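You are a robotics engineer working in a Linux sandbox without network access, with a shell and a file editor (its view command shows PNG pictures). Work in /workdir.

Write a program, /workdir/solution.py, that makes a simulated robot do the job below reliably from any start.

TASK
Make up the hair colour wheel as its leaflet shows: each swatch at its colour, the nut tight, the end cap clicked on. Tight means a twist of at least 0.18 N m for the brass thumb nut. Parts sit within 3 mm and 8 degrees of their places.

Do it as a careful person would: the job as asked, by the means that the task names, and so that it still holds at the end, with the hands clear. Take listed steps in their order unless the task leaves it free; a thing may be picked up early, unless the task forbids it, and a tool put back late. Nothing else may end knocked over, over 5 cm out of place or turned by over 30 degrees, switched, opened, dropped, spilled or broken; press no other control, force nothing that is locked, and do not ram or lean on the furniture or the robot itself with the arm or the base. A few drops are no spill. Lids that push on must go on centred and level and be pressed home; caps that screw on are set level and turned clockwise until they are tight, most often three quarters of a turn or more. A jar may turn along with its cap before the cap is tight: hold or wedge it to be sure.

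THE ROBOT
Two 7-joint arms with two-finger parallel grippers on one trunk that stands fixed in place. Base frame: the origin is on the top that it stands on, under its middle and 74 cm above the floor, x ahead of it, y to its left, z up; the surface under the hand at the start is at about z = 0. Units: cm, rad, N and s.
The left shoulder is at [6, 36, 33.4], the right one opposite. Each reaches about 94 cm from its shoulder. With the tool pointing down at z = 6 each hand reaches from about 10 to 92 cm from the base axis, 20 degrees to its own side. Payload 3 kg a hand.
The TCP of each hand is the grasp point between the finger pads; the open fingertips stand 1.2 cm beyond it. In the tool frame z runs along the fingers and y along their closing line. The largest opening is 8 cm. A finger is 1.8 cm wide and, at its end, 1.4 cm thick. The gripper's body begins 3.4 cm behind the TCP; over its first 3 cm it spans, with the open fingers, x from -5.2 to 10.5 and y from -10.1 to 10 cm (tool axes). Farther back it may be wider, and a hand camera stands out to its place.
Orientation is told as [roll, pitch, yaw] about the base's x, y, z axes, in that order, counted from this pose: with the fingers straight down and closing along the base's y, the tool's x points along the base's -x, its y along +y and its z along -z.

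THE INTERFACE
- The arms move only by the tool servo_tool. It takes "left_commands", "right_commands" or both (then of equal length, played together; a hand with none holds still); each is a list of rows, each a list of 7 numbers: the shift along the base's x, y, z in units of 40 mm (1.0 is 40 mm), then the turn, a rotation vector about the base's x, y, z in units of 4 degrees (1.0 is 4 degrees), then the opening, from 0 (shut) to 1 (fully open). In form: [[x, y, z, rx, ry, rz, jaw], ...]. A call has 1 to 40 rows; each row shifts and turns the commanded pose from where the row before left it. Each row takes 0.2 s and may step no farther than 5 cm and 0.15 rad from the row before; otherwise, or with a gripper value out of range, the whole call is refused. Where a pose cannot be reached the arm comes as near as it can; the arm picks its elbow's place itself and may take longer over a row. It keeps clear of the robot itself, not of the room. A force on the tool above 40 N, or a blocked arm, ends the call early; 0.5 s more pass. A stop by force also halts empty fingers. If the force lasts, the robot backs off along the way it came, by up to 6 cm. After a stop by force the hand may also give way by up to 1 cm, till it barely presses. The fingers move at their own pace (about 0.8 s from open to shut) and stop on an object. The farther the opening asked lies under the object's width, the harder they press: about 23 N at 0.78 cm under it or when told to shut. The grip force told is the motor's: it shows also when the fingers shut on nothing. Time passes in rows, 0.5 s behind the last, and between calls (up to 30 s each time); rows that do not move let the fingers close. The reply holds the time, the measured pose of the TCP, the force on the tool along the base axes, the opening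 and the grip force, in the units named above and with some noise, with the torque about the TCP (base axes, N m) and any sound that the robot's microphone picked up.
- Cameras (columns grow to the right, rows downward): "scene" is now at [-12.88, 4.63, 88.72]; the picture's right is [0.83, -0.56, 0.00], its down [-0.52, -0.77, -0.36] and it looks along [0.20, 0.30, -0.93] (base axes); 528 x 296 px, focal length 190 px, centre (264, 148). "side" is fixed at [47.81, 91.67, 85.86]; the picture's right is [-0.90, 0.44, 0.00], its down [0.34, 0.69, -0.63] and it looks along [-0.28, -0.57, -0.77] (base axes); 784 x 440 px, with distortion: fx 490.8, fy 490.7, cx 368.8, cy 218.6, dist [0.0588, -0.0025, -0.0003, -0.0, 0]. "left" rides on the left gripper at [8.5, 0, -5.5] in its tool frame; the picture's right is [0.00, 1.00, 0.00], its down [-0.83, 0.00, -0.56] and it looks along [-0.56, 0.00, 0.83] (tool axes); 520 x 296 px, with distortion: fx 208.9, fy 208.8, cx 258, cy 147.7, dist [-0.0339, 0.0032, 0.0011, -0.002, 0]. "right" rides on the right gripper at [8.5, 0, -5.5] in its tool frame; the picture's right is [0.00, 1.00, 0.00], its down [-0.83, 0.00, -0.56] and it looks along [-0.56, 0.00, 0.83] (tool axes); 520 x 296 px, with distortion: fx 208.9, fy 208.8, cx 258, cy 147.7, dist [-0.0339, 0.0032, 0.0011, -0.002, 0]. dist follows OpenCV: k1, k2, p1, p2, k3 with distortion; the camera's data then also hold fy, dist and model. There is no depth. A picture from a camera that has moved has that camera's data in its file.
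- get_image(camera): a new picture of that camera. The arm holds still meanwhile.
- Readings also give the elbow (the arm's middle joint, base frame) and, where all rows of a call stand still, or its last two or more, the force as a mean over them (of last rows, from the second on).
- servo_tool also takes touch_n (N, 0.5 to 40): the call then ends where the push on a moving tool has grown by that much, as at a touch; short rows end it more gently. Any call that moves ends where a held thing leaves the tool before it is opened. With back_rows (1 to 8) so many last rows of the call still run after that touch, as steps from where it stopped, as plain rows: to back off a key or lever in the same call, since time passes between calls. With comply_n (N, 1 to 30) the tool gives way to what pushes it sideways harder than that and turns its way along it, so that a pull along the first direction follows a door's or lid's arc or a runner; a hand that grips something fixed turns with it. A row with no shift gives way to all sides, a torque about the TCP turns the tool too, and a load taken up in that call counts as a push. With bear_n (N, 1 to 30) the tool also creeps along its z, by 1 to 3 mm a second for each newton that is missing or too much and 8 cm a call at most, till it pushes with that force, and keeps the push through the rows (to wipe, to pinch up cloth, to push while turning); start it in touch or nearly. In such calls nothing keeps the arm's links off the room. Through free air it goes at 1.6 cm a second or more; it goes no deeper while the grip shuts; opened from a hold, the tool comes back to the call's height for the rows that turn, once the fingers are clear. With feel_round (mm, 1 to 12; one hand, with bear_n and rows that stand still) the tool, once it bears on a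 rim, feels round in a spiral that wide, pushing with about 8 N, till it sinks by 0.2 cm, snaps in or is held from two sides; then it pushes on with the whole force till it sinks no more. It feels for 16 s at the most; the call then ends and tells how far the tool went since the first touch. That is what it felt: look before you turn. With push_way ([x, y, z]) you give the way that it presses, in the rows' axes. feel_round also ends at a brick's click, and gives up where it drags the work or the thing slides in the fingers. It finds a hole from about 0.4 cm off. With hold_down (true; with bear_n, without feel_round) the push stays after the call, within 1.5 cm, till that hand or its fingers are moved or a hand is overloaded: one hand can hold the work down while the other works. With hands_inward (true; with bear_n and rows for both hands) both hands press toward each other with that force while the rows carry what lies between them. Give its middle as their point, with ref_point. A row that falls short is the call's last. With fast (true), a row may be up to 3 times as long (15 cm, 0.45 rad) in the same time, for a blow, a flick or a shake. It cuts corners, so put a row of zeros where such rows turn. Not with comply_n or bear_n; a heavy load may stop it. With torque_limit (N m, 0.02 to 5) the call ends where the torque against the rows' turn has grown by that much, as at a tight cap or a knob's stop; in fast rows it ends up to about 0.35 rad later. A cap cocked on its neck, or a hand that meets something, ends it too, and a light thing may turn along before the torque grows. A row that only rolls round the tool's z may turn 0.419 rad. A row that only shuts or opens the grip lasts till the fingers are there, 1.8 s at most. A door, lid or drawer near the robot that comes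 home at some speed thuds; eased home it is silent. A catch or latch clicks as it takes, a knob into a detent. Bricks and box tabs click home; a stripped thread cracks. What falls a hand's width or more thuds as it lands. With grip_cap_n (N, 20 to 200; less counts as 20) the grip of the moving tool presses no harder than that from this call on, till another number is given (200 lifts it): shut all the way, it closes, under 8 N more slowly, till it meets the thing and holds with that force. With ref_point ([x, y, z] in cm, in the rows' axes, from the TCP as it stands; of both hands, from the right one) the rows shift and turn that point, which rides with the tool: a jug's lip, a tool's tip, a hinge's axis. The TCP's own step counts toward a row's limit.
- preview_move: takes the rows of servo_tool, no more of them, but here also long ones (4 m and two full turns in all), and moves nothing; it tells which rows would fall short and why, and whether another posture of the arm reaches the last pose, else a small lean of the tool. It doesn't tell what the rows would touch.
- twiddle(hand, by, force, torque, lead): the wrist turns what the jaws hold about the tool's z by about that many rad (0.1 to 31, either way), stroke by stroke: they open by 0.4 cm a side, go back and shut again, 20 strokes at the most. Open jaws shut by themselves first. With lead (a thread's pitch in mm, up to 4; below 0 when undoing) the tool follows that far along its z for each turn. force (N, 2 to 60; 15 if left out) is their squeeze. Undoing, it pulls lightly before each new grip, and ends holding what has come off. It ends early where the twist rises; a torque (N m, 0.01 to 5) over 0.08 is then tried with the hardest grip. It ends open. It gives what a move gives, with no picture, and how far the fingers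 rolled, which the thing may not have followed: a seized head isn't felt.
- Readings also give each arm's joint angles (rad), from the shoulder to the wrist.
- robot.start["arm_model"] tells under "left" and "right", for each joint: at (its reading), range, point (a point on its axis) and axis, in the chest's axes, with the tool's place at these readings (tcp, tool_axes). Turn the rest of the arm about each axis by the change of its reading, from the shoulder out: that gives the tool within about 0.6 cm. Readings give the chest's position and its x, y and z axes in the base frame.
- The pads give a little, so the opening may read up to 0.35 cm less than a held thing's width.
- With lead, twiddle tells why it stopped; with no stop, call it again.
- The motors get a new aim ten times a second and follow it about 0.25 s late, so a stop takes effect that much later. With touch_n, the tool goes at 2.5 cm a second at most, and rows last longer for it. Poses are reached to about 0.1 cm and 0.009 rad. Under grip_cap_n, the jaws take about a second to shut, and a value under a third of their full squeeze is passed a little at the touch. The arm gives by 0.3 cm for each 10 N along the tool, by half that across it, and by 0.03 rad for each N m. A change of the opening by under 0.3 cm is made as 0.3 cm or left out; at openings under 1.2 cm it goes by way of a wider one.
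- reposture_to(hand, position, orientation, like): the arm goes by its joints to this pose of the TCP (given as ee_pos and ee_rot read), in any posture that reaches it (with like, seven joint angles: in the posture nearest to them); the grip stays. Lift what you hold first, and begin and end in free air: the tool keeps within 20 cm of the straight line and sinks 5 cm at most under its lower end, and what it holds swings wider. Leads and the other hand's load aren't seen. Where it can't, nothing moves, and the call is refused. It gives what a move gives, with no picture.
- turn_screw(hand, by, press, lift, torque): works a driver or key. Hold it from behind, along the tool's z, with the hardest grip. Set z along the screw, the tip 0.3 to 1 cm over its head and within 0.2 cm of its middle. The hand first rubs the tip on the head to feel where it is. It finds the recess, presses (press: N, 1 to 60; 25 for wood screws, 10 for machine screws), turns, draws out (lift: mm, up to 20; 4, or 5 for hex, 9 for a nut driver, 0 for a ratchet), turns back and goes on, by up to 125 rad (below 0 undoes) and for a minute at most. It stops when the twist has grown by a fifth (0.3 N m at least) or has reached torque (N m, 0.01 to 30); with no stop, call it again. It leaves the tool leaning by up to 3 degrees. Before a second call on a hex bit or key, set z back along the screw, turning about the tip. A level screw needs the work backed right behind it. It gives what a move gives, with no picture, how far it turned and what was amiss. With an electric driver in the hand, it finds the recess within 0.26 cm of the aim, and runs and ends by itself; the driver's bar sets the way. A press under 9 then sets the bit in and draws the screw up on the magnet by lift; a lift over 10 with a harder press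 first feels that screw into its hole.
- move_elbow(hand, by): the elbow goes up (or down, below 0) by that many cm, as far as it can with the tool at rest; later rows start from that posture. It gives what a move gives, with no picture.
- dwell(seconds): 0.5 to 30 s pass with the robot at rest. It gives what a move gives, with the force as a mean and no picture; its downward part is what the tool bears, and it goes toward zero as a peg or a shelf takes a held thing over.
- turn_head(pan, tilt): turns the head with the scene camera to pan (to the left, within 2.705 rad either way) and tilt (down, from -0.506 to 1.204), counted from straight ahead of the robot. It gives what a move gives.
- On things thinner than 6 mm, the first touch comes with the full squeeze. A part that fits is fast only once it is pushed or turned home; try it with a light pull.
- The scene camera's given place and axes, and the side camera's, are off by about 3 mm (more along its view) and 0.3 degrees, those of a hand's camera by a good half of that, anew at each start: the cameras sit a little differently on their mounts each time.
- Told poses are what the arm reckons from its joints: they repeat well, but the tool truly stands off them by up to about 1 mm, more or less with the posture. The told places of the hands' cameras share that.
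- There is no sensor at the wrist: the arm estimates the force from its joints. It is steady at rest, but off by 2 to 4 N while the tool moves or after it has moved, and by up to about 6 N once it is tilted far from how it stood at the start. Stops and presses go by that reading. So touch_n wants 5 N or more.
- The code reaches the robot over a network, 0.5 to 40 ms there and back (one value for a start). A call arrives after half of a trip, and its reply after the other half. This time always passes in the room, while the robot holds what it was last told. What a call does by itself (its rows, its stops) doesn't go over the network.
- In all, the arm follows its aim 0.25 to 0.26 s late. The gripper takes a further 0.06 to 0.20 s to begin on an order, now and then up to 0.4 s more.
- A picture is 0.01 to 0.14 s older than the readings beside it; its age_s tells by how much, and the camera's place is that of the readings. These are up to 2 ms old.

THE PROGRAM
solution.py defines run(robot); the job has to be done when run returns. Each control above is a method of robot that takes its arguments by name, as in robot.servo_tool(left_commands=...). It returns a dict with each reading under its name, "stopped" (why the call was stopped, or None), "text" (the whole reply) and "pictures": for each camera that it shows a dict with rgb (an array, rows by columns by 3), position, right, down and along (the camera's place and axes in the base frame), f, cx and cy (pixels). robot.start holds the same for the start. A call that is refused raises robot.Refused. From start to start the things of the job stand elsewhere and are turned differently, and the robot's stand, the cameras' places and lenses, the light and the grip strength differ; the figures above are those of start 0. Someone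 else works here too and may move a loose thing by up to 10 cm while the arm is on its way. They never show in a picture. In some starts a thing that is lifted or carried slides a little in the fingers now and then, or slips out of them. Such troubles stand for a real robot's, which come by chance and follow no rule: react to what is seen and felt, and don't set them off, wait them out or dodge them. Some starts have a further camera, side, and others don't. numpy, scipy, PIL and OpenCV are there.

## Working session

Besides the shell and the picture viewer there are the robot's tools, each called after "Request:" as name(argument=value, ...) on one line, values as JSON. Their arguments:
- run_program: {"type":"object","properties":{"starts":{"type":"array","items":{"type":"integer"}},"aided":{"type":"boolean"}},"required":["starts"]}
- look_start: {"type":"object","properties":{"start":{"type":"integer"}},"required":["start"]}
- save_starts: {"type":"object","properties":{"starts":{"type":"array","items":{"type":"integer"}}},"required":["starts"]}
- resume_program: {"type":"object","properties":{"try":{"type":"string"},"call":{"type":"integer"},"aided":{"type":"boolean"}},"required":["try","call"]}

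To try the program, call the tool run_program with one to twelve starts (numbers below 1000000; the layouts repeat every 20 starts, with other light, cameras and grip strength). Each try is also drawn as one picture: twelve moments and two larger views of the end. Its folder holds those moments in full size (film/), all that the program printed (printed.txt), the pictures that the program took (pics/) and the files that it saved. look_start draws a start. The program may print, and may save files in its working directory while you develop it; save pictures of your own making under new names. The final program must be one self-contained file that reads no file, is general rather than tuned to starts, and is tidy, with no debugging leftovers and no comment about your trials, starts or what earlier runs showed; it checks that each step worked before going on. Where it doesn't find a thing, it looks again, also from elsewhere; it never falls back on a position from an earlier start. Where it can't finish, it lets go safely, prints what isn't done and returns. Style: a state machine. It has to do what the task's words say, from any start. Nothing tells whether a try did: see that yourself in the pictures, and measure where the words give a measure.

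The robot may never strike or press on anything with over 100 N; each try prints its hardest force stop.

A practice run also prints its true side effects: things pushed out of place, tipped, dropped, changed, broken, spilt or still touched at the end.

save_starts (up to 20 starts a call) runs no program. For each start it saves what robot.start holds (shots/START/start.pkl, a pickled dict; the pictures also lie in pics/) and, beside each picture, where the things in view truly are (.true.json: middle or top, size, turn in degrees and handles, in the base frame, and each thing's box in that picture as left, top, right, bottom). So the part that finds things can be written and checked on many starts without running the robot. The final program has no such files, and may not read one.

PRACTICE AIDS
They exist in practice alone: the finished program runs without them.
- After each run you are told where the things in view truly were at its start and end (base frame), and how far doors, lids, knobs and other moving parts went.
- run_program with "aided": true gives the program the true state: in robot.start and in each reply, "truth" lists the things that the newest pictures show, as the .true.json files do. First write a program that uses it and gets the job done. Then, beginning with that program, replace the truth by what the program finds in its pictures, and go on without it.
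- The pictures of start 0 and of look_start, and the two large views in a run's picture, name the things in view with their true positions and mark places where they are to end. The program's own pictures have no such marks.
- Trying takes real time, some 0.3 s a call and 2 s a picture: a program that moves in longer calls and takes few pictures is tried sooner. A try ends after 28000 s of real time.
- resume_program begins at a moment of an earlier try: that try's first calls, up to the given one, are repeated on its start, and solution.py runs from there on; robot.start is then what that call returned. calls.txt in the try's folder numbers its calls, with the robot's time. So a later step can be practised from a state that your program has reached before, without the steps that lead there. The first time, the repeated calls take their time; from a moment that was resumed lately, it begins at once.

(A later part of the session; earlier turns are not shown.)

Request:
run_program(starts=[0,11,12,2], aided=true)

```text
start 0: the program ran to its end; ended at 456 s after 242 calls; force stops 1, the hardest at 40 N; side effects: none; picture: runs/039_start0/film.png
truly, at the start (base frame, cm): colour wheel base middle [26.5, 29.9, 3.6], turned -94.0 degrees; black hair swatch middle [9.6, 11.5, 0.8], turned -90.0 degrees; brown hair swatch middle [34.2, 48.6, 0.8], turned -131.0 degrees; red hair swatch middle [28.9, 2.8, 0.8], turned -122.0 degrees; orange hair swatch middle [9.4, 50.6, 0.8], turned -151.0 degrees; gold hair swatch middle [16.1, -1.1, 0.8], turned -58.0 degrees; white hair swatch middle [3.9, 60.6, 0.8], turned 54.0 degrees; grey hair swatch middle [19.2, 10.3, 0.8], turned -112.0 degrees; blue hair swatch middle [19.4, 53.3, 0.8],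 turned 58.0 degrees; green hair swatch middle [33.8, 62.0, 0.8], turned 167.0 degrees; purple hair swatch middle [47.7, 10.9, 0.8], turned 147.0 degrees; spacer sleeve middle [21.9, 46.9, 0.8], turned -6.0 degrees; clamp disc middle [19.0, -11.5, 0.8], turned 94.0 degrees; brass thumb nut middle [9.6, 6.5, 0.7], turned -59.0 degrees; pink end cap middle [26.8, 63.6, 0.9], turned 42.0 degrees; wheel leaflet middle [52.7, 39.0, 13.3], turned -90.0 degrees
truly, at the end (base frame, cm): colour wheel base middle [28.8, 27.7, 3.6], turned -95.0 degrees; black hair swatch middle [36.5, 27.1, 2.4], turned -95.0 degrees; brown hair swatch middle [34.6, 22.7, 2.4], turned -131.0 degrees; red hair swatch middle [30.6, 20.3, 2.4], turned -167.0 degrees; orange hair swatch middle [25.8, 20.6, 2.4], turned 157.0 degrees; gold hair swatch middle [40.7, 20.5, 1.0], turned 70.0 degrees; white hair swatch middle [3.9, 60.6, 0.8], turned 54.0 degrees; grey hair swatch middle [19.2, 10.3, 0.8], turned -112.0 degrees; blue hair swatch middle [19.4, 53.3, 0.8], turned 58.0 degrees; green hair swatch middle [33.8, 62.0, 0.8], turned 167.0 degrees; purple hair swatch middle [47.7, 10.9, 0.8], turned 147.0 degrees; spacer sleeve middle [28.8, 27.8, 2.4], turned -167.0 degrees; clamp disc middle [19.0, -11.5, 0.8], turned 94.0 degrees; brass thumb nut middle [9.6, 6.5, 0.7], turned -59.0 degrees; pink end cap middle [26.8, 63.6, 0.9], turned 42.0 degrees; thumb handle middle [16.2, -88.9, 0.8], turned 0.0 degrees
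!! catch sleeve 1.59
!! post sleeve -0.01
!! seat 59 sleeve astray [0.  0.1 0. ] 0
sleeve: it does not sit in its place
red: DROPPED
!! onwheel 135 red [14.6, 25.9, 1.9] [ 0.9  0.5  4.   0.  19. ]
!! see 160 red n3 r0 [32.7  4.6  0. ] f0.65 e0.1,0.0 t1
gold: DROPPED
!! onwheel 230 gold [40.7, 20.5, 1.0] [ 0.9  1.6  0.   0.  90. ]
!! see 238 gold n3 r1 [41.6 22.6 -0. ] f0.50 e0.3,0.0 t90
gold: neither arm reaches it
gold: neither arm reaches it
gold: neither arm reaches it
gold: neither arm reaches it
gold: neither arm reaches it
gold: neither arm reaches it
gold: neither arm reaches it
gold: neither arm reaches it
gold: neither arm reaches it
gold: neither arm reaches it
gold: neither arm reaches it
gold: neither arm reaches it
gold: neither arm reaches it
Not done: gold, white, grey, blue, green, purple, disc, nut, cap
!! real 214 sim 455.5

start 11: the program ran to its end; ended at 465 s after 238 calls; force stops 0; side effects: none; picture: runs/039_start11/film.png
truly, at the start (base frame, cm): colour wheel base middle [31.0, 35.5, 3.6], turned -90.0 degrees; black hair swatch middle [27.4, 6.2, 0.8], turned 163.0 degrees; brown hair swatch middle [38.6, 54.3, 0.8], turned 112.0 degrees; red hair swatch middle [37.6, 9.1, 0.8], turned -75.0 degrees; orange hair swatch middle [13.4, 47.9, 0.8], turned -20.0 degrees; gold hair swatch middle [15.4, 8.8, 0.8], turned 86.0 degrees; white hair swatch middle [14.0, 57.2, 0.8], turned -64.0 degrees; grey hair swatch middle [15.8, 17.1, 0.8], turned -115.0 degrees; blue hair swatch middle [22.0, 64.3, 0.8], turned -100.0 degrees; green hair swatch middle [28.0, 52.5, 0.8], turned -76.0 degrees; purple hair swatch middle [33.9, 17.8, 0.8], turned 8.0 degrees; spacer sleeve middle [32.2, 69.7, 0.8], turned 88.0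 degrees; clamp disc middle [43.6, -7.8, 0.8], turned -130.0 degrees; brass thumb nut middle [16.0, -7.1, 0.7], turned 132.0 degrees; pink end cap middle [14.6, 77.8, 0.9], turned -4.0 degrees; wheel leaflet middle [57.8, 33.5, 13.3], turned -90.0 degrees
truly, at the end (base frame, cm): colour wheel base middle [31.0, 35.5, 3.6], turned -90.0 degrees; black hair swatch middle [38.7, 35.6, 2.4], turned -90.0 degrees; brown hair swatch middle [37.2, 31.0, 2.4], turned -126.0 degrees; red hair swatch middle [33.4, 21.5, 0.7], turned -65.0 degrees; orange hair swatch middle [13.4, 47.9, 0.8], turned -20.0 degrees; gold hair swatch middle [15.4, 8.8, 0.8], turned 86.0 degrees; white hair swatch middle [14.0, 57.2, 0.8], turned -64.0 degrees; grey hair swatch middle [15.8, 17.1, 0.8], turned -115.0 degrees; blue hair swatch middle [22.0, 64.3, 0.8], turned -100.0 degrees; green hair swatch middle [28.0, 52.5, 0.8], turned -76.0 degrees; purple hair swatch middle [34.0, 17.6, 0.8], turned 6.0 degrees; spacer sleeve middle [31.0, 35.6, 2.4], turned -53.0 degrees; clamp disc middle [43.6, -7.8, 0.8], turned -130.0 degrees; brass thumb nut middle [16.0, -7.1, 0.7], turned 132.0 degrees; pink end cap middle [14.6, 77.8, 0.9], turned -4.0 degrees
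sleeve: DROPPED
!! see 54 sleeve n3 r0 [35.6 32.2  1.5] f0.31 e0.3,-0.6 t134 WRONG
!! see 58 sleeve n1 r0 [35.8 32.   1.5] f0.31 e0.1,-0.6 t134 WRONG
!! see 79 sleeve n3 r0 [40.7 20.   0. ] f0.57 e0.1,0.0 t180
!! post sleeve 0.07
brown: DROPPED
!! see 165 brown n3 r0 [38.4 43.   1.7] f0.44 e0.1,-0.2 t6
!! see 189 brown n3 r0 [38.2 53.4  0. ] f0.39 e0.1,0.0 t1
red: DROPPED
!! onwheel 229 red [33.4, 21.5, 0.7] [  0.9   1.4   0.    0.  176. ]
!! see 235 red n3 r3 [35.4 22.3 -0. ] f0.56 e0.0,0.3 t176 WRONG
red: neither arm reaches it
red: neither arm reaches it
red: neither arm reaches it
red: neither arm reaches it
red: neither arm reaches it
red: neither arm reaches it
red: neither arm reaches it
red: neither arm reaches it
red: neither arm reaches it
red: neither arm reaches it
red: neither arm reaches it
red: neither arm reaches it
red: neither arm reaches it
Not done: red, orange, gold, white, grey, blue, green, purple, disc, nut, cap
!! real 239 sim 464.5

start 12: the program ran to its end; ended at 2351 s after 1272 calls; force stops 0; side effects: none; picture: runs/039_start12/film.png
truly, at the start (base frame, cm): colour wheel base middle [31.0, 25.5, 3.6], turned -90.0 degrees; black hair swatch middle [23.1, 9.0, 0.8], turned 98.0 degrees; brown hair swatch middle [29.0, 54.3, 0.8], turned -82.0 degrees; red hair swatch middle [30.9, -1.0, 0.8], turned -115.0 degrees; orange hair swatch middle [30.2, 43.5, 0.8], turned -103.0 degrees; gold hair swatch middle [16.1, -5.3, 0.8], turned -5.0 degrees; white hair swatch middle [22.2, 60.8, 0.8], turned 134.0 degrees; grey hair swatch middle [11.6, 10.3, 0.8], turned 162.0 degrees; blue hair swatch middle [14.3, 46.2, 0.8], turned -134.0 degrees; green hair swatch middle [40.2, 56.4, 0.8], turned -10.0 degrees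; purple hair swatch middle [36.5, 9.0, 0.8], turned 82.0 degrees; spacer sleeve middle [39.8, 47.9, 0.8], turned -85.0 degrees; clamp disc middle [42.3, -12.1, 0.8], turned -173.0 degrees; brass thumb nut middle [24.9, -12.3, 0.7], turned -45.0 degrees; pink end cap middle [45.6, 67.8, 0.9], turned 8.0 degrees; wheel leaflet middle [58.2, 23.3, 13.3], turned -91.0 degrees
truly, at the end (base frame, cm): colour wheel base middle [31.4, 25.5, 3.6], turned -90.0 degrees; black hair swatch middle [39.1, 25.5, 2.4], turned -90.0 degrees; brown hair swatch middle [37.6, 20.9, 2.4], turned -126.0 degrees; red hair swatch middle [33.8, 18.1, 2.4], turned -162.0 degrees; orange hair swatch middle [29.0, 18.1, 2.4], turned 162.0 degrees; gold hair swatch middle [25.2, 20.9, 2.4], turned 124.0 degrees; white hair swatch middle [23.7, 25.3, 2.4], turned 90.0 degrees; grey hair swatch middle [25.1, 29.9, 2.4], turned 55.0 degrees; blue hair swatch middle [29.0, 32.7, 2.4], turned 18.0 degrees; green hair swatch middle [28.3, 7.1, 0.8], turned -91.0 degrees; purple hair swatch middle [36.5, 9.0, 0.8], turned 82.0 degrees; spacer sleeve middle [35.3, 35.0, 2.4], turned 91.0 degrees; clamp disc middle [42.3, -12.1, 0.8], turned -173.0 degrees; brass thumb nut middle [24.9, -12.3, 0.7], turned -45.0 degrees; pink end cap middle [45.6, 67.8, 0.9], turned 8.0 degrees
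0.67 e0.1,0.1 t1
blue: the fingers met something on their way down
!! see 769 blue n3 r0 [26.9 19.2  1.6] f0.67 e0.1,0.0 t1
blue: the fingers met something on their way down
!! onwheel 780 blue [25.1, 17.8, 2.4] [  1.   -0.3 169.    1.    1. ]
!! see 789 blue n3 r0 [26.9 19.2  1.6] f0.67 e0.1,0.0 t1
blue: the fingers met something on their way down
!! see 818 blue n3 r0 [26.9 19.2  1.6] f0.68 e0.1,0.1 t1
!! see 844 blue n3 r0 [23.1  7.4  0. ] f0.70 e0.1,0.0 t1
green: it is not in the fingers, which stand 0.0 cm apart
!! see 898 green n3 r0 [39.7 54.2  0. ] f0.64 e0.1,0.0 t1
green: DROPPED
!! onwheel 916 green [38.2, 38.1, 0.8] [  0.9   1.3 177.    1.    1. ]
!! see 924 green n3 r0 [36.4 39.4  0. ] f0.65 e0.1,0.0 t1
green: the fingers met something on their way down
!! onwheel 941 green [38.2, 38.1, 0.8] [  0.9   1.3 177.    1.    1. ]
!! see 949 green n3 r0 [36.4 39.4  0. ] f0.65 e0.0,0.0 t1
green: the fingers met something on their way down
!! onwheel 966 green [38.2, 38.1, 0.8] [  1.    1.3 177.    1.    1. ]
!! see 973 green n3 r0 [36.4 39.4 -0. ] f0.68 e0.0,0.0 t1
green: the fingers met something on their way down
!! onwheel 990 green [38.2, 38.1, 0.8] [  1.    1.3 177.    1.    1. ]
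!! see 998 green n3 r0 [36.4 39.4  0. ] f0.66 e0.0,0.0 t1
green: the fingers met something on their way down
!! onwheel 1016 green [38.2, 38.1, 0.8] [  0.9   1.3 177.    1.    1. ]
!! see 1024 green n3 r0 [36.4 39.4 -0. ] f0.68 e0.1,0.0 t1
green: the fingers met something on their way down
!! onwheel 1041 green [38.2, 38.1, 0.8] [  1.1   1.3 177.    1.    1. ]
!! see 1049 green n3 r0 [36.4 39.4  0. ] f0.63 e0.0,0.0 t1
green: the fingers met something on their way down
!! onwheel 1067 green [38.2, 38.1, 0.8] [  0.9   1.3 177.    1.    1. ]
!! see 1075 green n3 r0 [36.4 39.4  0. ] f0.65 e0.0,0.0 t1
green: the fingers met something on their way down
!! onwheel 1093 green [38.2, 38.1, 0.8] [  1.6   1.8 173.    1.    1. ]
!! see 1099 green n3 r1 [37.2 36.2 -0. ] f0.38 e3.4,0.2 t1 WRONG
!! see 1106 green n1 r1 [37.3 36.3  0. ] f0.42 e3.5,0.2 t1 WRONG
green: it has slid in the fingers
!! see 1152 green n3 r0 [26.1  7.2  0. ] f0.61 e0.1,0.0 t1
green: it has slid in the fingers
!! see 1192 green n3 r0 [26.1  7.2  0. ] f0.63 e0.0,0.0 t1
green: it has slid in the fingers
!! see 1233 green n3 r0 [26.1  7.2  0. ] f0.63 e0.1,0.0 t1
green: it has slid in the fingers
!! see 1269 green n3 r0 [26.1  7.2  0. ] f0.63 e0.1,0.0 t1
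Not done: green, purple, disc, nut, cap
!! real 1015 sim 2351.1

start 2: the program ran to its end; ended at 2116 s after 1028 calls; force stops 0; side effects: none; picture: runs/039_start2/film.png
truly, at the start (base frame, cm): colour wheel base middle [25.8, 40.8, 3.6], turned -95.0 degrees; black hair swatch middle [19.7, 22.1, 0.8], turned -130.0 degrees; brown hair swatch middle [21.1, 60.4, 0.8], turned 99.0 degrees; red hair swatch middle [30.5, 12.9, 0.8], turned -102.0 degrees; orange hair swatch middle [-3.0, 50.9, 0.8], turned 81.0 degrees; gold hair swatch middle [8.2, 10.7, 0.8], turned -62.0 degrees; white hair swatch middle [7.0, 64.6, 0.8], turned -90.0 degrees; grey hair swatch middle [5.2, 20.8, 0.8], turned -95.0 degrees; blue hair swatch middle [17.4, 65.6, 0.8], turned -96.0 degrees; green hair swatch middle [33.9, 69.1, 0.8], turned -150.0 degrees; purple hair swatch middle [31.6, 20.5, 0.8], turned -38.0 degrees; spacer sleeve middle [28.3, 85.8, 0.8], turned -125.0 degrees; clamp disc middle [35.5, -1.0, 0.8], turned 134.0 degrees; brass thumb nut middle [14.9, 0.2, 0.7], turned -178.0 degrees; pink end cap middle [33.0, 75.7, 0.9], turned -2.0 degrees; scrap tin middle [27.0, -24.5, 1.2], turned -90.0 degrees
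truly, at the end (base frame, cm): colour wheel base middle [28.2, 42.9, 3.6], turned -99.0 degrees; black hair swatch middle [35.8, 41.6, 2.4], turned -100.0 degrees; brown hair swatch middle [33.7, 37.5, 2.4], turned -135.0 degrees; red hair swatch middle [29.4, 35.3, 2.4], turned -171.0 degrees; orange hair swatch middle [24.7, 36.1, 2.4], turned 152.0 degrees; gold hair swatch middle [21.3, 39.4, 2.4], turned 117.0 degrees; white hair swatch middle [20.6, 44.1, 2.4], turned 81.0 degrees; grey hair swatch middle [22.8, 48.4, 2.4], turned 45.0 degrees; blue hair swatch middle [27.0, 50.5, 2.4], turned 9.0 degrees; green hair swatch middle [31.7, 49.8, 2.4], turned -25.0 degrees; purple hair swatch middle [35.1, 46.4, 2.4], turned -64.0 degrees; spacer sleeve middle [26.6, 58.5, 1.0], turned -77.0 degrees; clamp disc middle [39.2, 48.0, 2.6], turned -161.0 degrees; brass thumb nut middle [28.2, 42.9, 5.5], turned 108.0 degrees; pink end cap middle [33.3, 48.5, 2.4], turned 5.0 degrees; thumb handle middle [16.2, -78.9, 0.8], turned 0.0 degrees
 way down
!! see 456 green n3 r1 [32.6 64.8  0. ] f0.64 e0.0,0.0 t90
!! see 479 green n3 r1 [29.1 63.9  0. ] f0.62 e0.1,0.0 t90
!! see 503 green n3 r0 [29.3 63.7  0. ] f0.70 e0.1,0.0 t1
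purple: DROPPED
!! see 549 purple n3 r0 [31.8 29.1  0. ] f0.68 e0.1,0.0 t1
purple: the fingers met something on their way down
!! see 572 purple n3 r0 [31.8 29.1  0. ] f0.68 e0.1,0.0 t1
purple: the fingers met something on their way down
!! see 595 purple n3 r0 [31.8 29.1  0. ] f0.68 e0.1,0.0 t1
purple: the fingers met something on their way down
!! see 618 purple n3 r0 [31.8 29.1  0. ] f0.68 e0.0,0.0 t1
purple: the fingers met something on their way down
!! see 644 purple n3 r0 [31.8 29.1  0. ] f0.68 e0.1,0.0 t1
purple: the fingers met something on their way down
!! see 666 purple n3 r0 [31.8 29.1  0. ] f0.68 e0.0,0.0 t1
!! see 689 purple n3 r0 [35.1 24.9  0. ] f0.70 e0.1,0.0 t1
disc: DROPPED
!! seat 732 disc passed [11.   4.7 -2.6] 14
nut: DROPPED
!! see 764 nut n3 r0 [20.7 13.6  0. ] f0.57 e0.0,0.0 t0
!! post nut 0.77
!! nut 39.7
cap: DROPPED
!! see 811 cap n3 r1 [33.6 49.2  1.6] f0.62 e0.0,0.1 t90
cap: the fingers met something on their way down
!! see 830 cap n3 r1 [33.6 49.2  1.6] f0.61 e0.0,0.1 t90
cap: it is not in the fingers, which stand 1.15 cm apart
cap: the left arm was stopped on its way: stopped (left hand): the held thing left the tool; the commanded pose is now the measured one
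!! see 853 cap n3 r1 [33.2 48.5  1.7] f0.65 e0.1,0.2 t88
cap: the fingers met something on their way down
!! see 871 cap n3 r1 [33.2 48.5  1.7] f0.64 e0.1,0.2 t88
cap: the fingers met something on their way down
!! see 889 cap n3 r1 [33.2 48.6  1.8] f0.64 e0.1,0.2 t88
cap: the fingers met something on their way down
!! see 910 cap n3 r1 [33.3 48.5  1.7] f0.66 e0.0,0.1 t88
cap: the fingers met something on their way down
!! see 928 cap n3 r1 [33.2 48.5  1.7] f0.66 e0.1,0.2 t88
cap: the fingers met something on their way down
!! see 947 cap n3 r1 [33.2 48.5  1.8] f0.65 e0.1,0.2 t88
cap: the fingers met something on their way down
!! see 965 cap n3 r1 [33.2 48.5  1.7] f0.66 e0.1,0.2 t88
cap: the fingers met something on their way down
!! see 983 cap n3 r1 [33.2 48.5  1.7] f0.66 e0.1,0.1 t88
cap: the fingers met something on their way down
!! see 1002 cap n3 r1 [33.3 48.5  1.7] f0.66 e0.0,0.1 t88
cap: the fingers met something on their way down
!! see 1020 cap n3 r1 [33.2 48.5  1.7] f0.68 e0.1,0.2 t88
cap: the fingers met something on their way down
Not done: cap
!! real 1134 sim 2115.8
```

```bash
cd /workdir; ls; wc -l src/*.py; cat src/00_head.py src/10_motion.py
```

```text
a.png
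dev
fallback_v1.py
pics
runs
shots
solution.py
src
src_v1
start0
   11 src/00_head.py
  449 src/10_motion.py
   93 src/20_kit.py
  260 src/30_plan.py
  143 src/40_picture.py
  321 src/45_parts.py
  135 src/50_eyes.py
  418 src/60_job.py
 1830 total
"""Makes up the hair colour wheel as its leaflet shows."""

import re
from typing import NamedTuple

import cv2
import numpy as np
from scipy import ndimage
from scipy.spatial.distance import cdist
from scipy.spatial.transform import Rotation

# --------------------------------------------------------------------------------------
# Arm geometry
# --------------------------------------------------------------------------------------

HANDS = ("left", "right")
UP = np.array([0.0, 0.0, 1.0])
TOOL_DOWN = np.diag([-1.0, 1.0, -1.0])
MIRROR = np.array([1.0, -1.0, 1.0])         # the left arm moves as the right one's mirror image
CAMERA_MOUNT = np.array([8.5, 0.0, -5.5])
SHOULDER = np.array([6.0, -36.0, 33.4])
ELBOW_OFFSET, UPPER_ARM, FOREARM, WRIST_OFFSET, WRIST_TO_TCP = 8.25, 31.6, 38.4, 8.8, 20.7
JOINT_LOW = np.array([-2.862, -1.727, -2.862, 0.105, -2.862, -0.575, -3.647])
JOINT_HIGH = np.array([2.862, 1.727, 2.862, 3.036, 2.862, 3.124, 2.076])
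PARKED = np.array([-1.6, -0.35, 0.0, 2.2, 0.0, 1.3, -0.8])


def other(hand):
    return HANDS[1 - HANDS.index(hand)]


def wrap(angle):
    return (angle + np.pi) % (2 * np.pi) - np.pi


def heading(yaw):
    return np.array([np.cos(yaw), np.sin(yaw), 0.0])


def plane_turn(angle, i, j):
    """Rotation matrices that turn axis i toward axis j."""
    angle = np.asarray(angle, float)
    out = np.zeros(angle.shape + (3, 3))
    out[..., 3 - i - j, 3 - i - j] = 1
    out[..., i, i] = out[..., j, j] = np.cos(angle)
    out[..., j, i] = np.sin(angle)
    out[..., i, j] = -np.sin(angle)
    return out


def rot_x(angle):
    return plane_turn(angle, 1, 2)


def rot_y(angle):
    return plane_turn(angle, 2, 0)


def rot_z(angle):
    return plane_turn(angle, 0, 1)


def tool_axes(yaw, lean=0.0):
    """Fingers down, camera looking toward yaw; a positive lean lifts the camera over the TCP."""
    return rot_z(yaw) @ rot_y(lean) @ TOOL_DOWN


def link_frames(hand, q):
    """Origins (n, 7, 3) and axes (n, 7, 3, 3) of the links; the last link's frame is the tool's."""
    q = np.atleast_2d(q)
    axes, turned = [], np.eye(3)
    for joint in range(7):
        turned = turned @ (rot_y if joint % 2 else rot_z)(q[:, joint])
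        axes.append(turned)
    shoulder = np.broadcast_to(SHOULDER, (len(q), 3))
    elbow = shoulder + axes[2] @ np.array([ELBOW_OFFSET, 0, UPPER_ARM])
    wrist = elbow + axes[3] @ np.array([-ELBOW_OFFSET, 0, FOREARM])
    tcp = wrist + axes[5] @ np.array([-WRIST_OFFSET, 0, WRIST_TO_TCP])
    origins = np.stack([shoulder, shoulder, elbow, elbow, wrist, wrist, tcp], 1)
    axes = np.stack(axes, 1)
    if hand == "left":
        return origins * MIRROR, axes * np.outer(MIRROR, MIRROR)
    return origins, axes


def tool_pose(hand, q):
    origins, axes = link_frames(hand, q)
    return origins[0, -1], axes[0, -1]


def postures(hand, place, axes, count=130):
    """All joint angles that put the tool at a pose, sampled over the last joint."""
    if hand == "left":
        place, axes = place * MIRROR, axes * np.outer(MIRROR, MIRROR)
    q7 = np.linspace(JOINT_LOW[6], JOINT_HIGH[6], count)
    axes6 = axes @ rot_z(-q7)
    reach = place - WRIST_TO_TCP * axes[:, 2] + WRIST_OFFSET * axes6[:, :, 0] - SHOULDER
    upper, fore = np.hypot(ELBOW_OFFSET, UPPER_ARM), np.hypot(ELBOW_OFFSET, FOREARM)
    bend = ((reach ** 2).sum(1) - upper ** 2 - fore ** 2) / (2 * upper * fore)
    q4 = (np.arccos(np.clip(bend, -1, 1))
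          + np.arctan2(ELBOW_OFFSET, UPPER_ARM) + np.arctan2(ELBOW_OFFSET, FOREARM))
    reach4 = rot_y(-q4) @ np.array([ELBOW_OFFSET, 0, UPPER_ARM]) + [-ELBOW_OFFSET, 0, FOREARM]
    reach6 = np.einsum("nij,ni->nj", axes6, reach)
    swing = reach4[:, 2] / np.hypot(reach6[:, 0], reach6[:, 2])
    valid = (abs(bend) < 1) & (abs(swing) < 1)
    found = []
    for wrist_sign in (1, -1):
        q6 = np.arctan2(-reach6[:, 0], reach6[:, 2]) + wrist_sign * np.arccos(np.clip(swing, -1, 1))
        q6 = wrap(q6 - 1.5) + 1.5
        reach5 = np.einsum("nij,nj->ni", rot_y(q6), reach6)
        q5 = wrap(-np.arctan2(reach5[:, 1], reach5[:, 0]) + np.arctan2(reach4[:, 1], reach4[:, 0]))
        axes3 = axes6 @ rot_y(-q6) @ rot_z(-q5) @ rot_y(-q4)
        for sign in (1, -1):
            q1 = np.arctan2(sign * axes3[:, 1, 2], sign * axes3[:, 0, 2])
            q2 = sign * np.arccos(np.clip(axes3[:, 2, 2], -1, 1))
            q3 = np.arctan2(sign * axes3[:, 2, 1], -sign * axes3[:, 2, 0])
            found.append(np.stack([q1, q2, q3, q4, q5, q6, q7], 1)[valid])
    q = np.vstack(found)
    return q[((q > JOINT_LOW) & (q < JOINT_HIGH)).all(1)]


def follow(hand, q, place, axes):
    """Carries postures to a nearby pose with the least joint motion; also tells which arrive."""
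    q = np.array(q, float)
    for step in range(9):
        origins, links = link_frames(hand, q)
        shift = (place - origins[:, -1]) / 30
        turn = Rotation.from_matrix(axes @ links[:, -1].transpose(0, 2, 1)).as_rotvec()
        miss = np.hstack([shift, turn])
        size = np.linalg.norm(miss, axis=1, keepdims=True)
        if size.max() < 1e-3 or step == 8:
            break
        hinges = np.stack([links[:, j, :, 2 - j % 2] for j in range(7)], 1)
        if hand == "left":
            hinges = hinges * np.array([-1, 1, -1, 1, -1, 1, -1])[:, None]
        jacobian = np.concatenate([np.cross(hinges, origins[:, -1:] - origins) / 30, hinges], 2)
        normal = jacobian.transpose(0, 2, 1) @ jacobian + 1e-4 * np.eye(6)
        miss *= np.minimum(1, 0.15 / (size + 1e-9))
        q += (jacobian @ np.linalg.solve(normal, miss[..., None]))[..., 0]
    return q, size[:, 0] < 3e-3


# --------------------------------------------------------------------------------------
# Keeping clear: the robot as spheres (link, x, y, z, radius), the room as simple solids
# --------------------------------------------------------------------------------------

def beads(link, start, end, radius, count=2):
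    return [(link, *point, radius) for point in np.linspace(start, end, count)]


BODY = np.array(
    beads(0, (0, 0, -17), (0, -2, -8), 6.3) + beads(0, (0, -1, 0), (0, -7.5, 0), 6.0)
    + beads(1, (0, 3, 0), (0, 7.5, 0), 6.0) + beads(1, (0, 3, 7), (0, 0, 17), 5.9, 3)
    + beads(2, (-8.2, 0, -11), (-7, 1, -6), 5.6) + beads(2, (0, 2, 0), (0, 6, 0), 5.5)
    + beads(3, (0, -2, 0), (0, -6, 0), 5.8) + beads(3, (-7, -1, 6), (-8.2, 0, 11), 5.6)
    + beads(4, (0, 0, -22), (0, 3, -18), 5.5) + beads(4, (0, 6, -13), (0, 8, -6), 3.9)
    + beads(4, (0, 4.5, 0), (0, 8, 0), 4.8) + beads(5, (0, 0, 0), (-4, 0, 0), 5.4)
    + beads(5, (-8.8, 0, -3.5), (-8.8, 0, 1), 4.6) + beads(6, (0, 0, -15.5), (0, 0, -12.5), 4.8)
    + beads(6, (0, -6.5, -12.5), (0, 6.5, -12.5), 2.2) + beads(6, (0, -7.8, -9), (0, 7.8, -9), 2.6, 5)
    + beads(6, (0, -8, -5.6), (0, 8, -5.6), 2.2, 6) + beads(6, (-4.1, 0, -5.7), (-4.1, 0, -7.5), 1.6)
    + beads(6, (5, 0, -8), (5, 0, -8), 1.2, 1) + beads(6, (9.2, 0, -6.3), (9.2, 0, -6.3), 1.9, 1)
    + beads(6, (0, -3, -2), (0, 3, -2), 1.2) + beads(6, (0, -2, 0), (0, 2, 0), 1.0))
LINK, RADIUS = BODY[:, 0].astype(int), BODY[:, 4]
MOVING, HAND_LINK = LINK >= 2, LINK == 6
HULL = np.array([(x, y, -3.4) for x in (-1.9, 1.9) for y in np.linspace(-10, 10, 11)]
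                + [(x, y, z) for x, z in ((-5.2, -4.5), (8.0, -4.7), (10.6, -4.7)) for y in (-2, 0, 2)])
FIXED = np.array(
    [bead for y in (35.3, -35.3) for bead in
     beads(0, (6, y, 0), (6, y, 6), 10.0) + beads(0, (6, y, 12), (6, y, 12), 9.4, 1)
     + beads(0, (-3, y - 1, 3), (-3, y + 1, 3), 9.5)]
    + beads(0, (0, 0, 1), (0, 0, 5), 6.2) + beads(0, (0, 0, 10), (-10, 0, 11), 4.6, 4)
    + beads(0, (-0.5, 0, 14), (-11, 0, 78), 3.6, 14) + beads(0, (-11, 0, 88), (-11, 0, 88), 11, 1))[:, 1:]
NEAR, FAR = np.nonzero((LINK[:, None] <= 1) & (LINK >= 4) | (LINK[:, None] == 2) & (LINK >= 5))
LOAD = np.array([[0, 0, 0.5], [4, 0, 0.5], [-4, 0, 0.5], [0, 4, 0.5], [0, -4, 0.5]])
LEAFLET_WIDTH, LEAFLET_HEIGHT, LEAFLET_LEAN = 42.0, 26.5, np.radians(30)
WORK_SPAN = 57.0    # the kit lies within this distance of the wheel; beyond it are other people's things


def body_spheres(hand, q):
    origins, axes = link_frames(hand, q)
    offsets = BODY[:, 1:4] * (MIRROR if hand == "left" else 1)
    centres = origins[:, LINK] + np.einsum("nkij,kj->nki", axes[:, LINK], offsets)
    return centres, origins[:, -1], axes[:, -1]


def sphere_gaps(centres, radii, others, other_radii):
    """For each posture, the least gap between its spheres and some standing spheres."""
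    gaps = cdist(centres.reshape(-1, 3), others) - other_radii
    return (gaps.min(1).reshape(centres.shape[:2]) - radii).min(1)


def strain(q, slack):
    """Ranks postures: roomy ones with the shoulder and the wrist at ease come out lowest."""
    twist = abs(q[:, [0, 1, 2, 4]]) @ [0.1, 0.3, 0.15, 0.4]
    return twist + 0.5 * np.maximum(3.5 - slack, 0) + 2.5 * np.maximum(1.5 - slack, 0)


class Room:
    """What the arms must keep clear of, as far as it is known."""

    def __init__(self):
        self.leaflet = None     # the middle of its front edge, heading toward its back
        self.post = None
        self.dead_ends = []     # (hand, place, axes) that the tool turned out not to get to
        self.rng = np.random.default_rng(0)

    def unseen_gap(self, points):
        """The gap to what may stand where the table has not been looked over."""
        x, y, z = np.moveaxis(points, -1, 0)
        gap = np.minimum(np.maximum(z - LEAFLET_HEIGHT, 40 - x), z - 12)
        return gap if self.leaflet is None else np.maximum(gap, WORK_SPAN - abs(y - self.post[1]))

    def leaflet_gap(self, points):
        if self.leaflet is None:
            return self.unseen_gap(points)
        local = (points - self.leaflet.place) @ rot_z(self.leaflet.yaw)
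        face = np.maximum(local[..., 2] * np.sin(LEAFLET_LEAN) - local[..., 0] * np.cos(LEAFLET_LEAN),
                          local[..., 2] - LEAFLET_HEIGHT)
        side = abs(local[..., 1]) - LEAFLET_WIDTH / 2
        return np.hypot(np.maximum(face, 0), np.maximum(side, 0)) + np.minimum(np.maximum(face, side), 0)

    def margins(self, hand, q, other_q, travelling=False):
        """By how many cm each posture (columns) keeps each margin (rows); below zero it does not."""
        q = np.atleast_2d(q)
        centres, tcp, axes = body_spheres(hand, q)
        moving, radii = centres[:, MOVING], RADIUS[MOVING]
        x, y, z = np.moveaxis(moving, -1, 0)
        gaps = [
            (np.linalg.norm(centres[:, NEAR] - centres[:, FAR], axis=2)
             - RADIUS[NEAR] - RADIUS[FAR]).min(1) - 2.1,
            sphere_gaps(moving, radii, FIXED[:, :3], FIXED[:, 3]),
            sphere_gaps(moving, radii, body_spheres(other(hand), other_q)[0][0], RADIUS) - 2.2,
            (self.leaflet_gap(moving) - radii - 0.7).min(1) / (3.5 if travelling else 1.3),
            (z - radii)[:, ~HAND_LINK[MOVING]].min(1) - 4,
            4 * ((tcp[:, 2:] + axes[:, 2] @ HULL.T).min(1) - 0.3),
            (np.min([72 - x, x + 50, 88 - z], 0) - radii).min(1),
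            (np.maximum(abs(y), x + 4) - radii).min(1),     # never round behind the trunk
            25 * np.minimum(q - JOINT_LOW, JOINT_HIGH - q).min(1),
        ]
        if travelling:
            load = tcp[:, None] + np.einsum("nij,kj->nki", axes, LOAD)
            lowest = np.concatenate([load - 1.5 * UP, moving - radii[:, None] * UP], 1)
            gaps += [lowest[..., 2].min(1) - 2.5, self.leaflet_gap(load).min(1) - 1.5,
                     (self.unseen_gap(moving) - radii).min(1) / 2.5,
                     sphere_gaps(load, -1.0, FIXED[:, :3], FIXED[:, 3]), -8 * axes[:, 2, 2]]
            if self.post is not None:
                aside = np.linalg.norm(lowest[..., :2] - self.post[:2], axis=2)
                gaps += [np.maximum(aside - 6, lowest[..., 2] - 7.5).min(1),
                         np.maximum(aside - 13, lowest[..., 2] - 3.8).min(1)]
        return np.array(gaps)

    def slack(self, hand, q, other_q, travelling=False):
        return self.margins(hand, q, other_q, travelling).min(0)

    def stances(self, hand, path, other_q):
        """Postures at the first of two poses from which the tool gets to the second, with their slack."""
        found = [(np.zeros((0, 7)), np.zeros(0))]
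        if any(hand == tried and np.linalg.norm(path[1][0] - place) < 1 and np.linalg.norm(path[1][1] - axes) < 0.2
               for tried, place, axes in self.dead_ends):
            return found[0]
        for first in (1, 0):
            q = postures(hand, *path[first])
            slack = self.slack(hand, q, other_q) if len(q) else np.zeros(0)
            q, slack = q[slack > 0], slack[slack > 0]
            if not len(q):
                break
            moved, arrived = follow(hand, q, *path[1 - first])
            slack = np.minimum(slack, self.slack(hand, moved, other_q))
            usable = arrived & (abs(moved - q).max(1) < 0.9) & (slack > 0)
            found.append(((moved if first else q)[usable], slack[usable]))
            if (slack[usable] > 1.5).any():
                break
        return tuple(np.concatenate(column) for column in zip(*found))

    def route(self, hand, start, goal, other_q):
        """Joint-space waypoints from start to goal, joined by clear straight moves, or None."""
        ends = np.array([start, goal])
        at_ends = np.minimum(self.margins(hand, ends, other_q, True) - 0.2, 0.1)

        def clear(a, b):
            """The margins grow from what the ends leave to 2 cm away from them."""
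            steps = np.linspace(a, b, int(abs(b - a).max() / 0.04) + 2)
            away = abs(steps[:, None] - ends).max(2)
            needed = np.minimum(2.0, (at_ends[:, None] + 2.0 * away).min(2))
            return all((self.margins(hand, steps[k::4], other_q, True) > needed[:, k::4]).all()
                       for k in (2, 0, 1, 3) if k < len(steps))

        if clear(start, goal):
            return [goal]
        middle = ends.mean(0)
        for spread in (0.2, 0.4, 0.7):
            vias = middle + self.rng.normal(0, spread, (300, 7))
            vias = vias[self.slack(hand, vias, other_q, True) > 2.5]
            length = np.linalg.norm(vias - start, axis=1) + np.linalg.norm(vias - goal, axis=1)
            origins, axes = link_frames(hand, vias)
            lofty = 4 * axes[:, -1, 2, 2] + 0.06 * origins[:, -1, 2]
            for via in vias[np.argsort(length + lofty)[:25]]:
                if clear(start, via) and clear(via, goal):
                    return [via, goal]
        return self.grow_route(ends, clear)

    def grow_route(self, ends, clear):
        """Grows a random tree from either end till they meet, then cuts the corners."""
        trees = [[[ends[0]]], [[ends[1]]]]

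        def extend(tree, target, stride):
            branch = min(tree, key=lambda path: np.linalg.norm(path[-1] - target))
            step = target - branch[-1]
            node = branch[-1] + step * min(1, stride / (np.linalg.norm(step) + 1e-9))
            if not clear(branch[-1], node):
                return None
            tree.append(branch + [node])
            return node

        for attempt in range(1200):
            side = attempt % 2
            target = ends[0] + (ends[1] - ends[0]) * self.rng.random() + self.rng.normal(0, 1, 7)
            node = extend(trees[side], target, self.rng.uniform(0.3, 1.2))
            if node is None:
                continue
            if extend(trees[1 - side], node, 99) is not None:
                path, short = trees[0][-1] + trees[1][-1][::-1][1:], [0]
                while short[-1] < len(path) - 1:
                    short.append(next(k for k in range(len(path) - 1, short[-1], -1)
                                      if k == short[-1] + 1 or clear(path[short[-1]], path[k])))
                return [path[k] for k in short[1:]]
            extend(trees[1 - side], node, 0.6)
        return None


# --------------------------------------------------------------------------------------
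# Driving the arms
# --------------------------------------------------------------------------------------

class Setback(Exception):
    """A step did not go as meant; the state machine decides what to try next."""


class Impasse(Setback):
    """A setback after which there is nothing left to try."""


class Arms:
    """The robot's calls in cm and rotation matrices, with the newest readings."""

    def __init__(self, robot, room):
        self.robot, self.room = robot, room
        self.reading, self.sounds = robot.start, ""
        self.jaw = {hand: self.gap(hand) for hand in HANDS}

    def call(self, control, **arguments):
        try:
            self.reading = getattr(self.robot, control)(**arguments)
        except self.robot.Refused as refusal:
            raise Setback(f"{control} was refused: {refusal}") from None
        self.sounds += "".join(line for line in self.reading["text"].splitlines() if line.startswith("heard"))
        return self.reading

    def place(self, hand):
        return np.array(self.reading[f"{hand}_ee_pos"], float)

    def axes(self, hand):
        return Rotation.from_euler("xyz", self.reading[f"{hand}_ee_rot"]).as_matrix() @ TOOL_DOWN

    def joints(self, hand):
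        return np.array(self.reading[f"{hand}_joint angles"], float)

    def gap(self, hand):
        return float(self.reading[f"{hand}_finger_gap"])

    def force(self, hand):
        return np.array(self.reading[f"{hand}_force"], float)

    def rows(self, hand, shift, turn=(0, 0, 0), stride=2.0):
        count = int(np.ceil(max(np.linalg.norm(shift) / stride, np.linalg.norm(turn) / 0.12, 1e-6)))
        count = min(count, 40)
        row = np.concatenate([np.divide(shift, 4 * count), np.degrees(turn) / (4 * count),
                              [np.clip(self.jaw[hand] / 8, 0, 1)]])
        return {f"{hand}_commands": [row.tolist()] * count}

    def rows_to(self, hand, place, axes=None, stride=2.0):
        turn = np.zeros(3) if axes is None else Rotation.from_matrix(axes @ self.axes(hand).T).as_rotvec()
        return self.rows(hand, place - self.place(hand), turn, stride)

    def can_slide(self, hand, place, axes=None):
        reply = self.robot.preview_move(**self.rows_to(hand, place, axes, 1.0))
        return "fall short" not in reply["text"]

    def slide(self, hand, place, axes=None, stride=2.0, **options):
        """Moves the tool along a straight line; tells whether it ran without a stop."""
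        return not self.call("servo_tool", **self.rows_to(hand, place, axes, stride), **options)["stopped"]

    def move(self, hand, place, axes=None):
        """Like slide, but goes on after a stop: the tool has to get there."""
        for _ in range(3):
            self.slide(hand, place, axes)
            if np.linalg.norm(self.place(hand) - place) < 0.6:
                return
        raise Setback(f"the {hand} hand is held up")

    def set_jaw(self, hand, width):
        self.jaw[hand] = width
        if not self.slide(hand, self.place(hand)):
            self.slide(hand, self.place(hand))

    def feel(self, hand, **options):
        """Bears down where the tool stands."""
        rows = {key: value * 8 for key, value in self.rows(hand, np.zeros(3)).items()}
        self.call("servo_tool", **rows, **options)

    def travel(self, hand, goal):
        """Takes the arm through free air to a posture; tells whether there was a way."""
        start = self.joints(hand)
        route = self.room.route(hand, start, goal, self.joints(other(hand)))
        for waypoint in route or ():
            self.swing(hand, start, waypoint)
            start = waypoint
        return route is not None

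    def swing(self, hand, start, goal):
        """One straight joint move, in pieces where the tool would stray or the move is refused."""
        path = link_frames(hand, np.linspace(start, goal, 21))[0][:, -1]
        stray = np.linalg.norm(path - np.linspace(path[0], path[-1], 21), axis=1).max()
        place, axes = tool_pose(hand, goal)
        direct = stray < 14 and path[:, 2].min() > path[[0, -1], 2].min() - 3
        if not (direct and self.reposture(hand, place, axes, goal)):
            if abs(goal - start).max() > 0.25:
                self.swing(hand, start, (start + goal) / 2)
                self.swing(hand, (start + goal) / 2, goal)
                return
            self.slide(hand, place, axes)
        if self.reading["stopped"] or np.linalg.norm(self.place(hand) - place) > 1.5:
            raise Setback(f"the {hand} arm was stopped on its way: {self.reading['stopped']}")

    def reposture(self, hand, place, axes, like):
        angles = Rotation.from_matrix(axes @ TOOL_DOWN).as_euler("xyz")
        try:
            self.call("reposture_to", hand=hand, position=place.tolist(),
                      orientation=angles.tolist(), like=like.tolist())
        except Setback:
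            return False
        return True

    def park(self, hand):
        if np.linalg.norm(self.place(hand) - tool_pose(hand, PARKED)[0]) > 3 and not self.travel(hand, PARKED):
            raise Setback(f"there is no clear way back for the {hand} arm")

    def go(self, hand, poses):
        """Brings the tool to the first pose, in a posture from which the second can be reached."""
        q, slack = self.room.stances(hand, poses, self.joints(other(hand)))
        rank = strain(q, slack) + 0.25 * np.linalg.norm(q - self.joints(hand), axis=1)
        for _ in range(3):
            if not np.isfinite(rank).any():
                break
            goal = q[np.argmin(rank)]
            if self.travel(hand, goal):
                return
            rank[abs(q - goal).max(1) < 0.7] = np.inf
        self.room.dead_ends.append((hand, *poses[-1]))
        raise Setback(f"there is no clear way for the {hand} arm")
```

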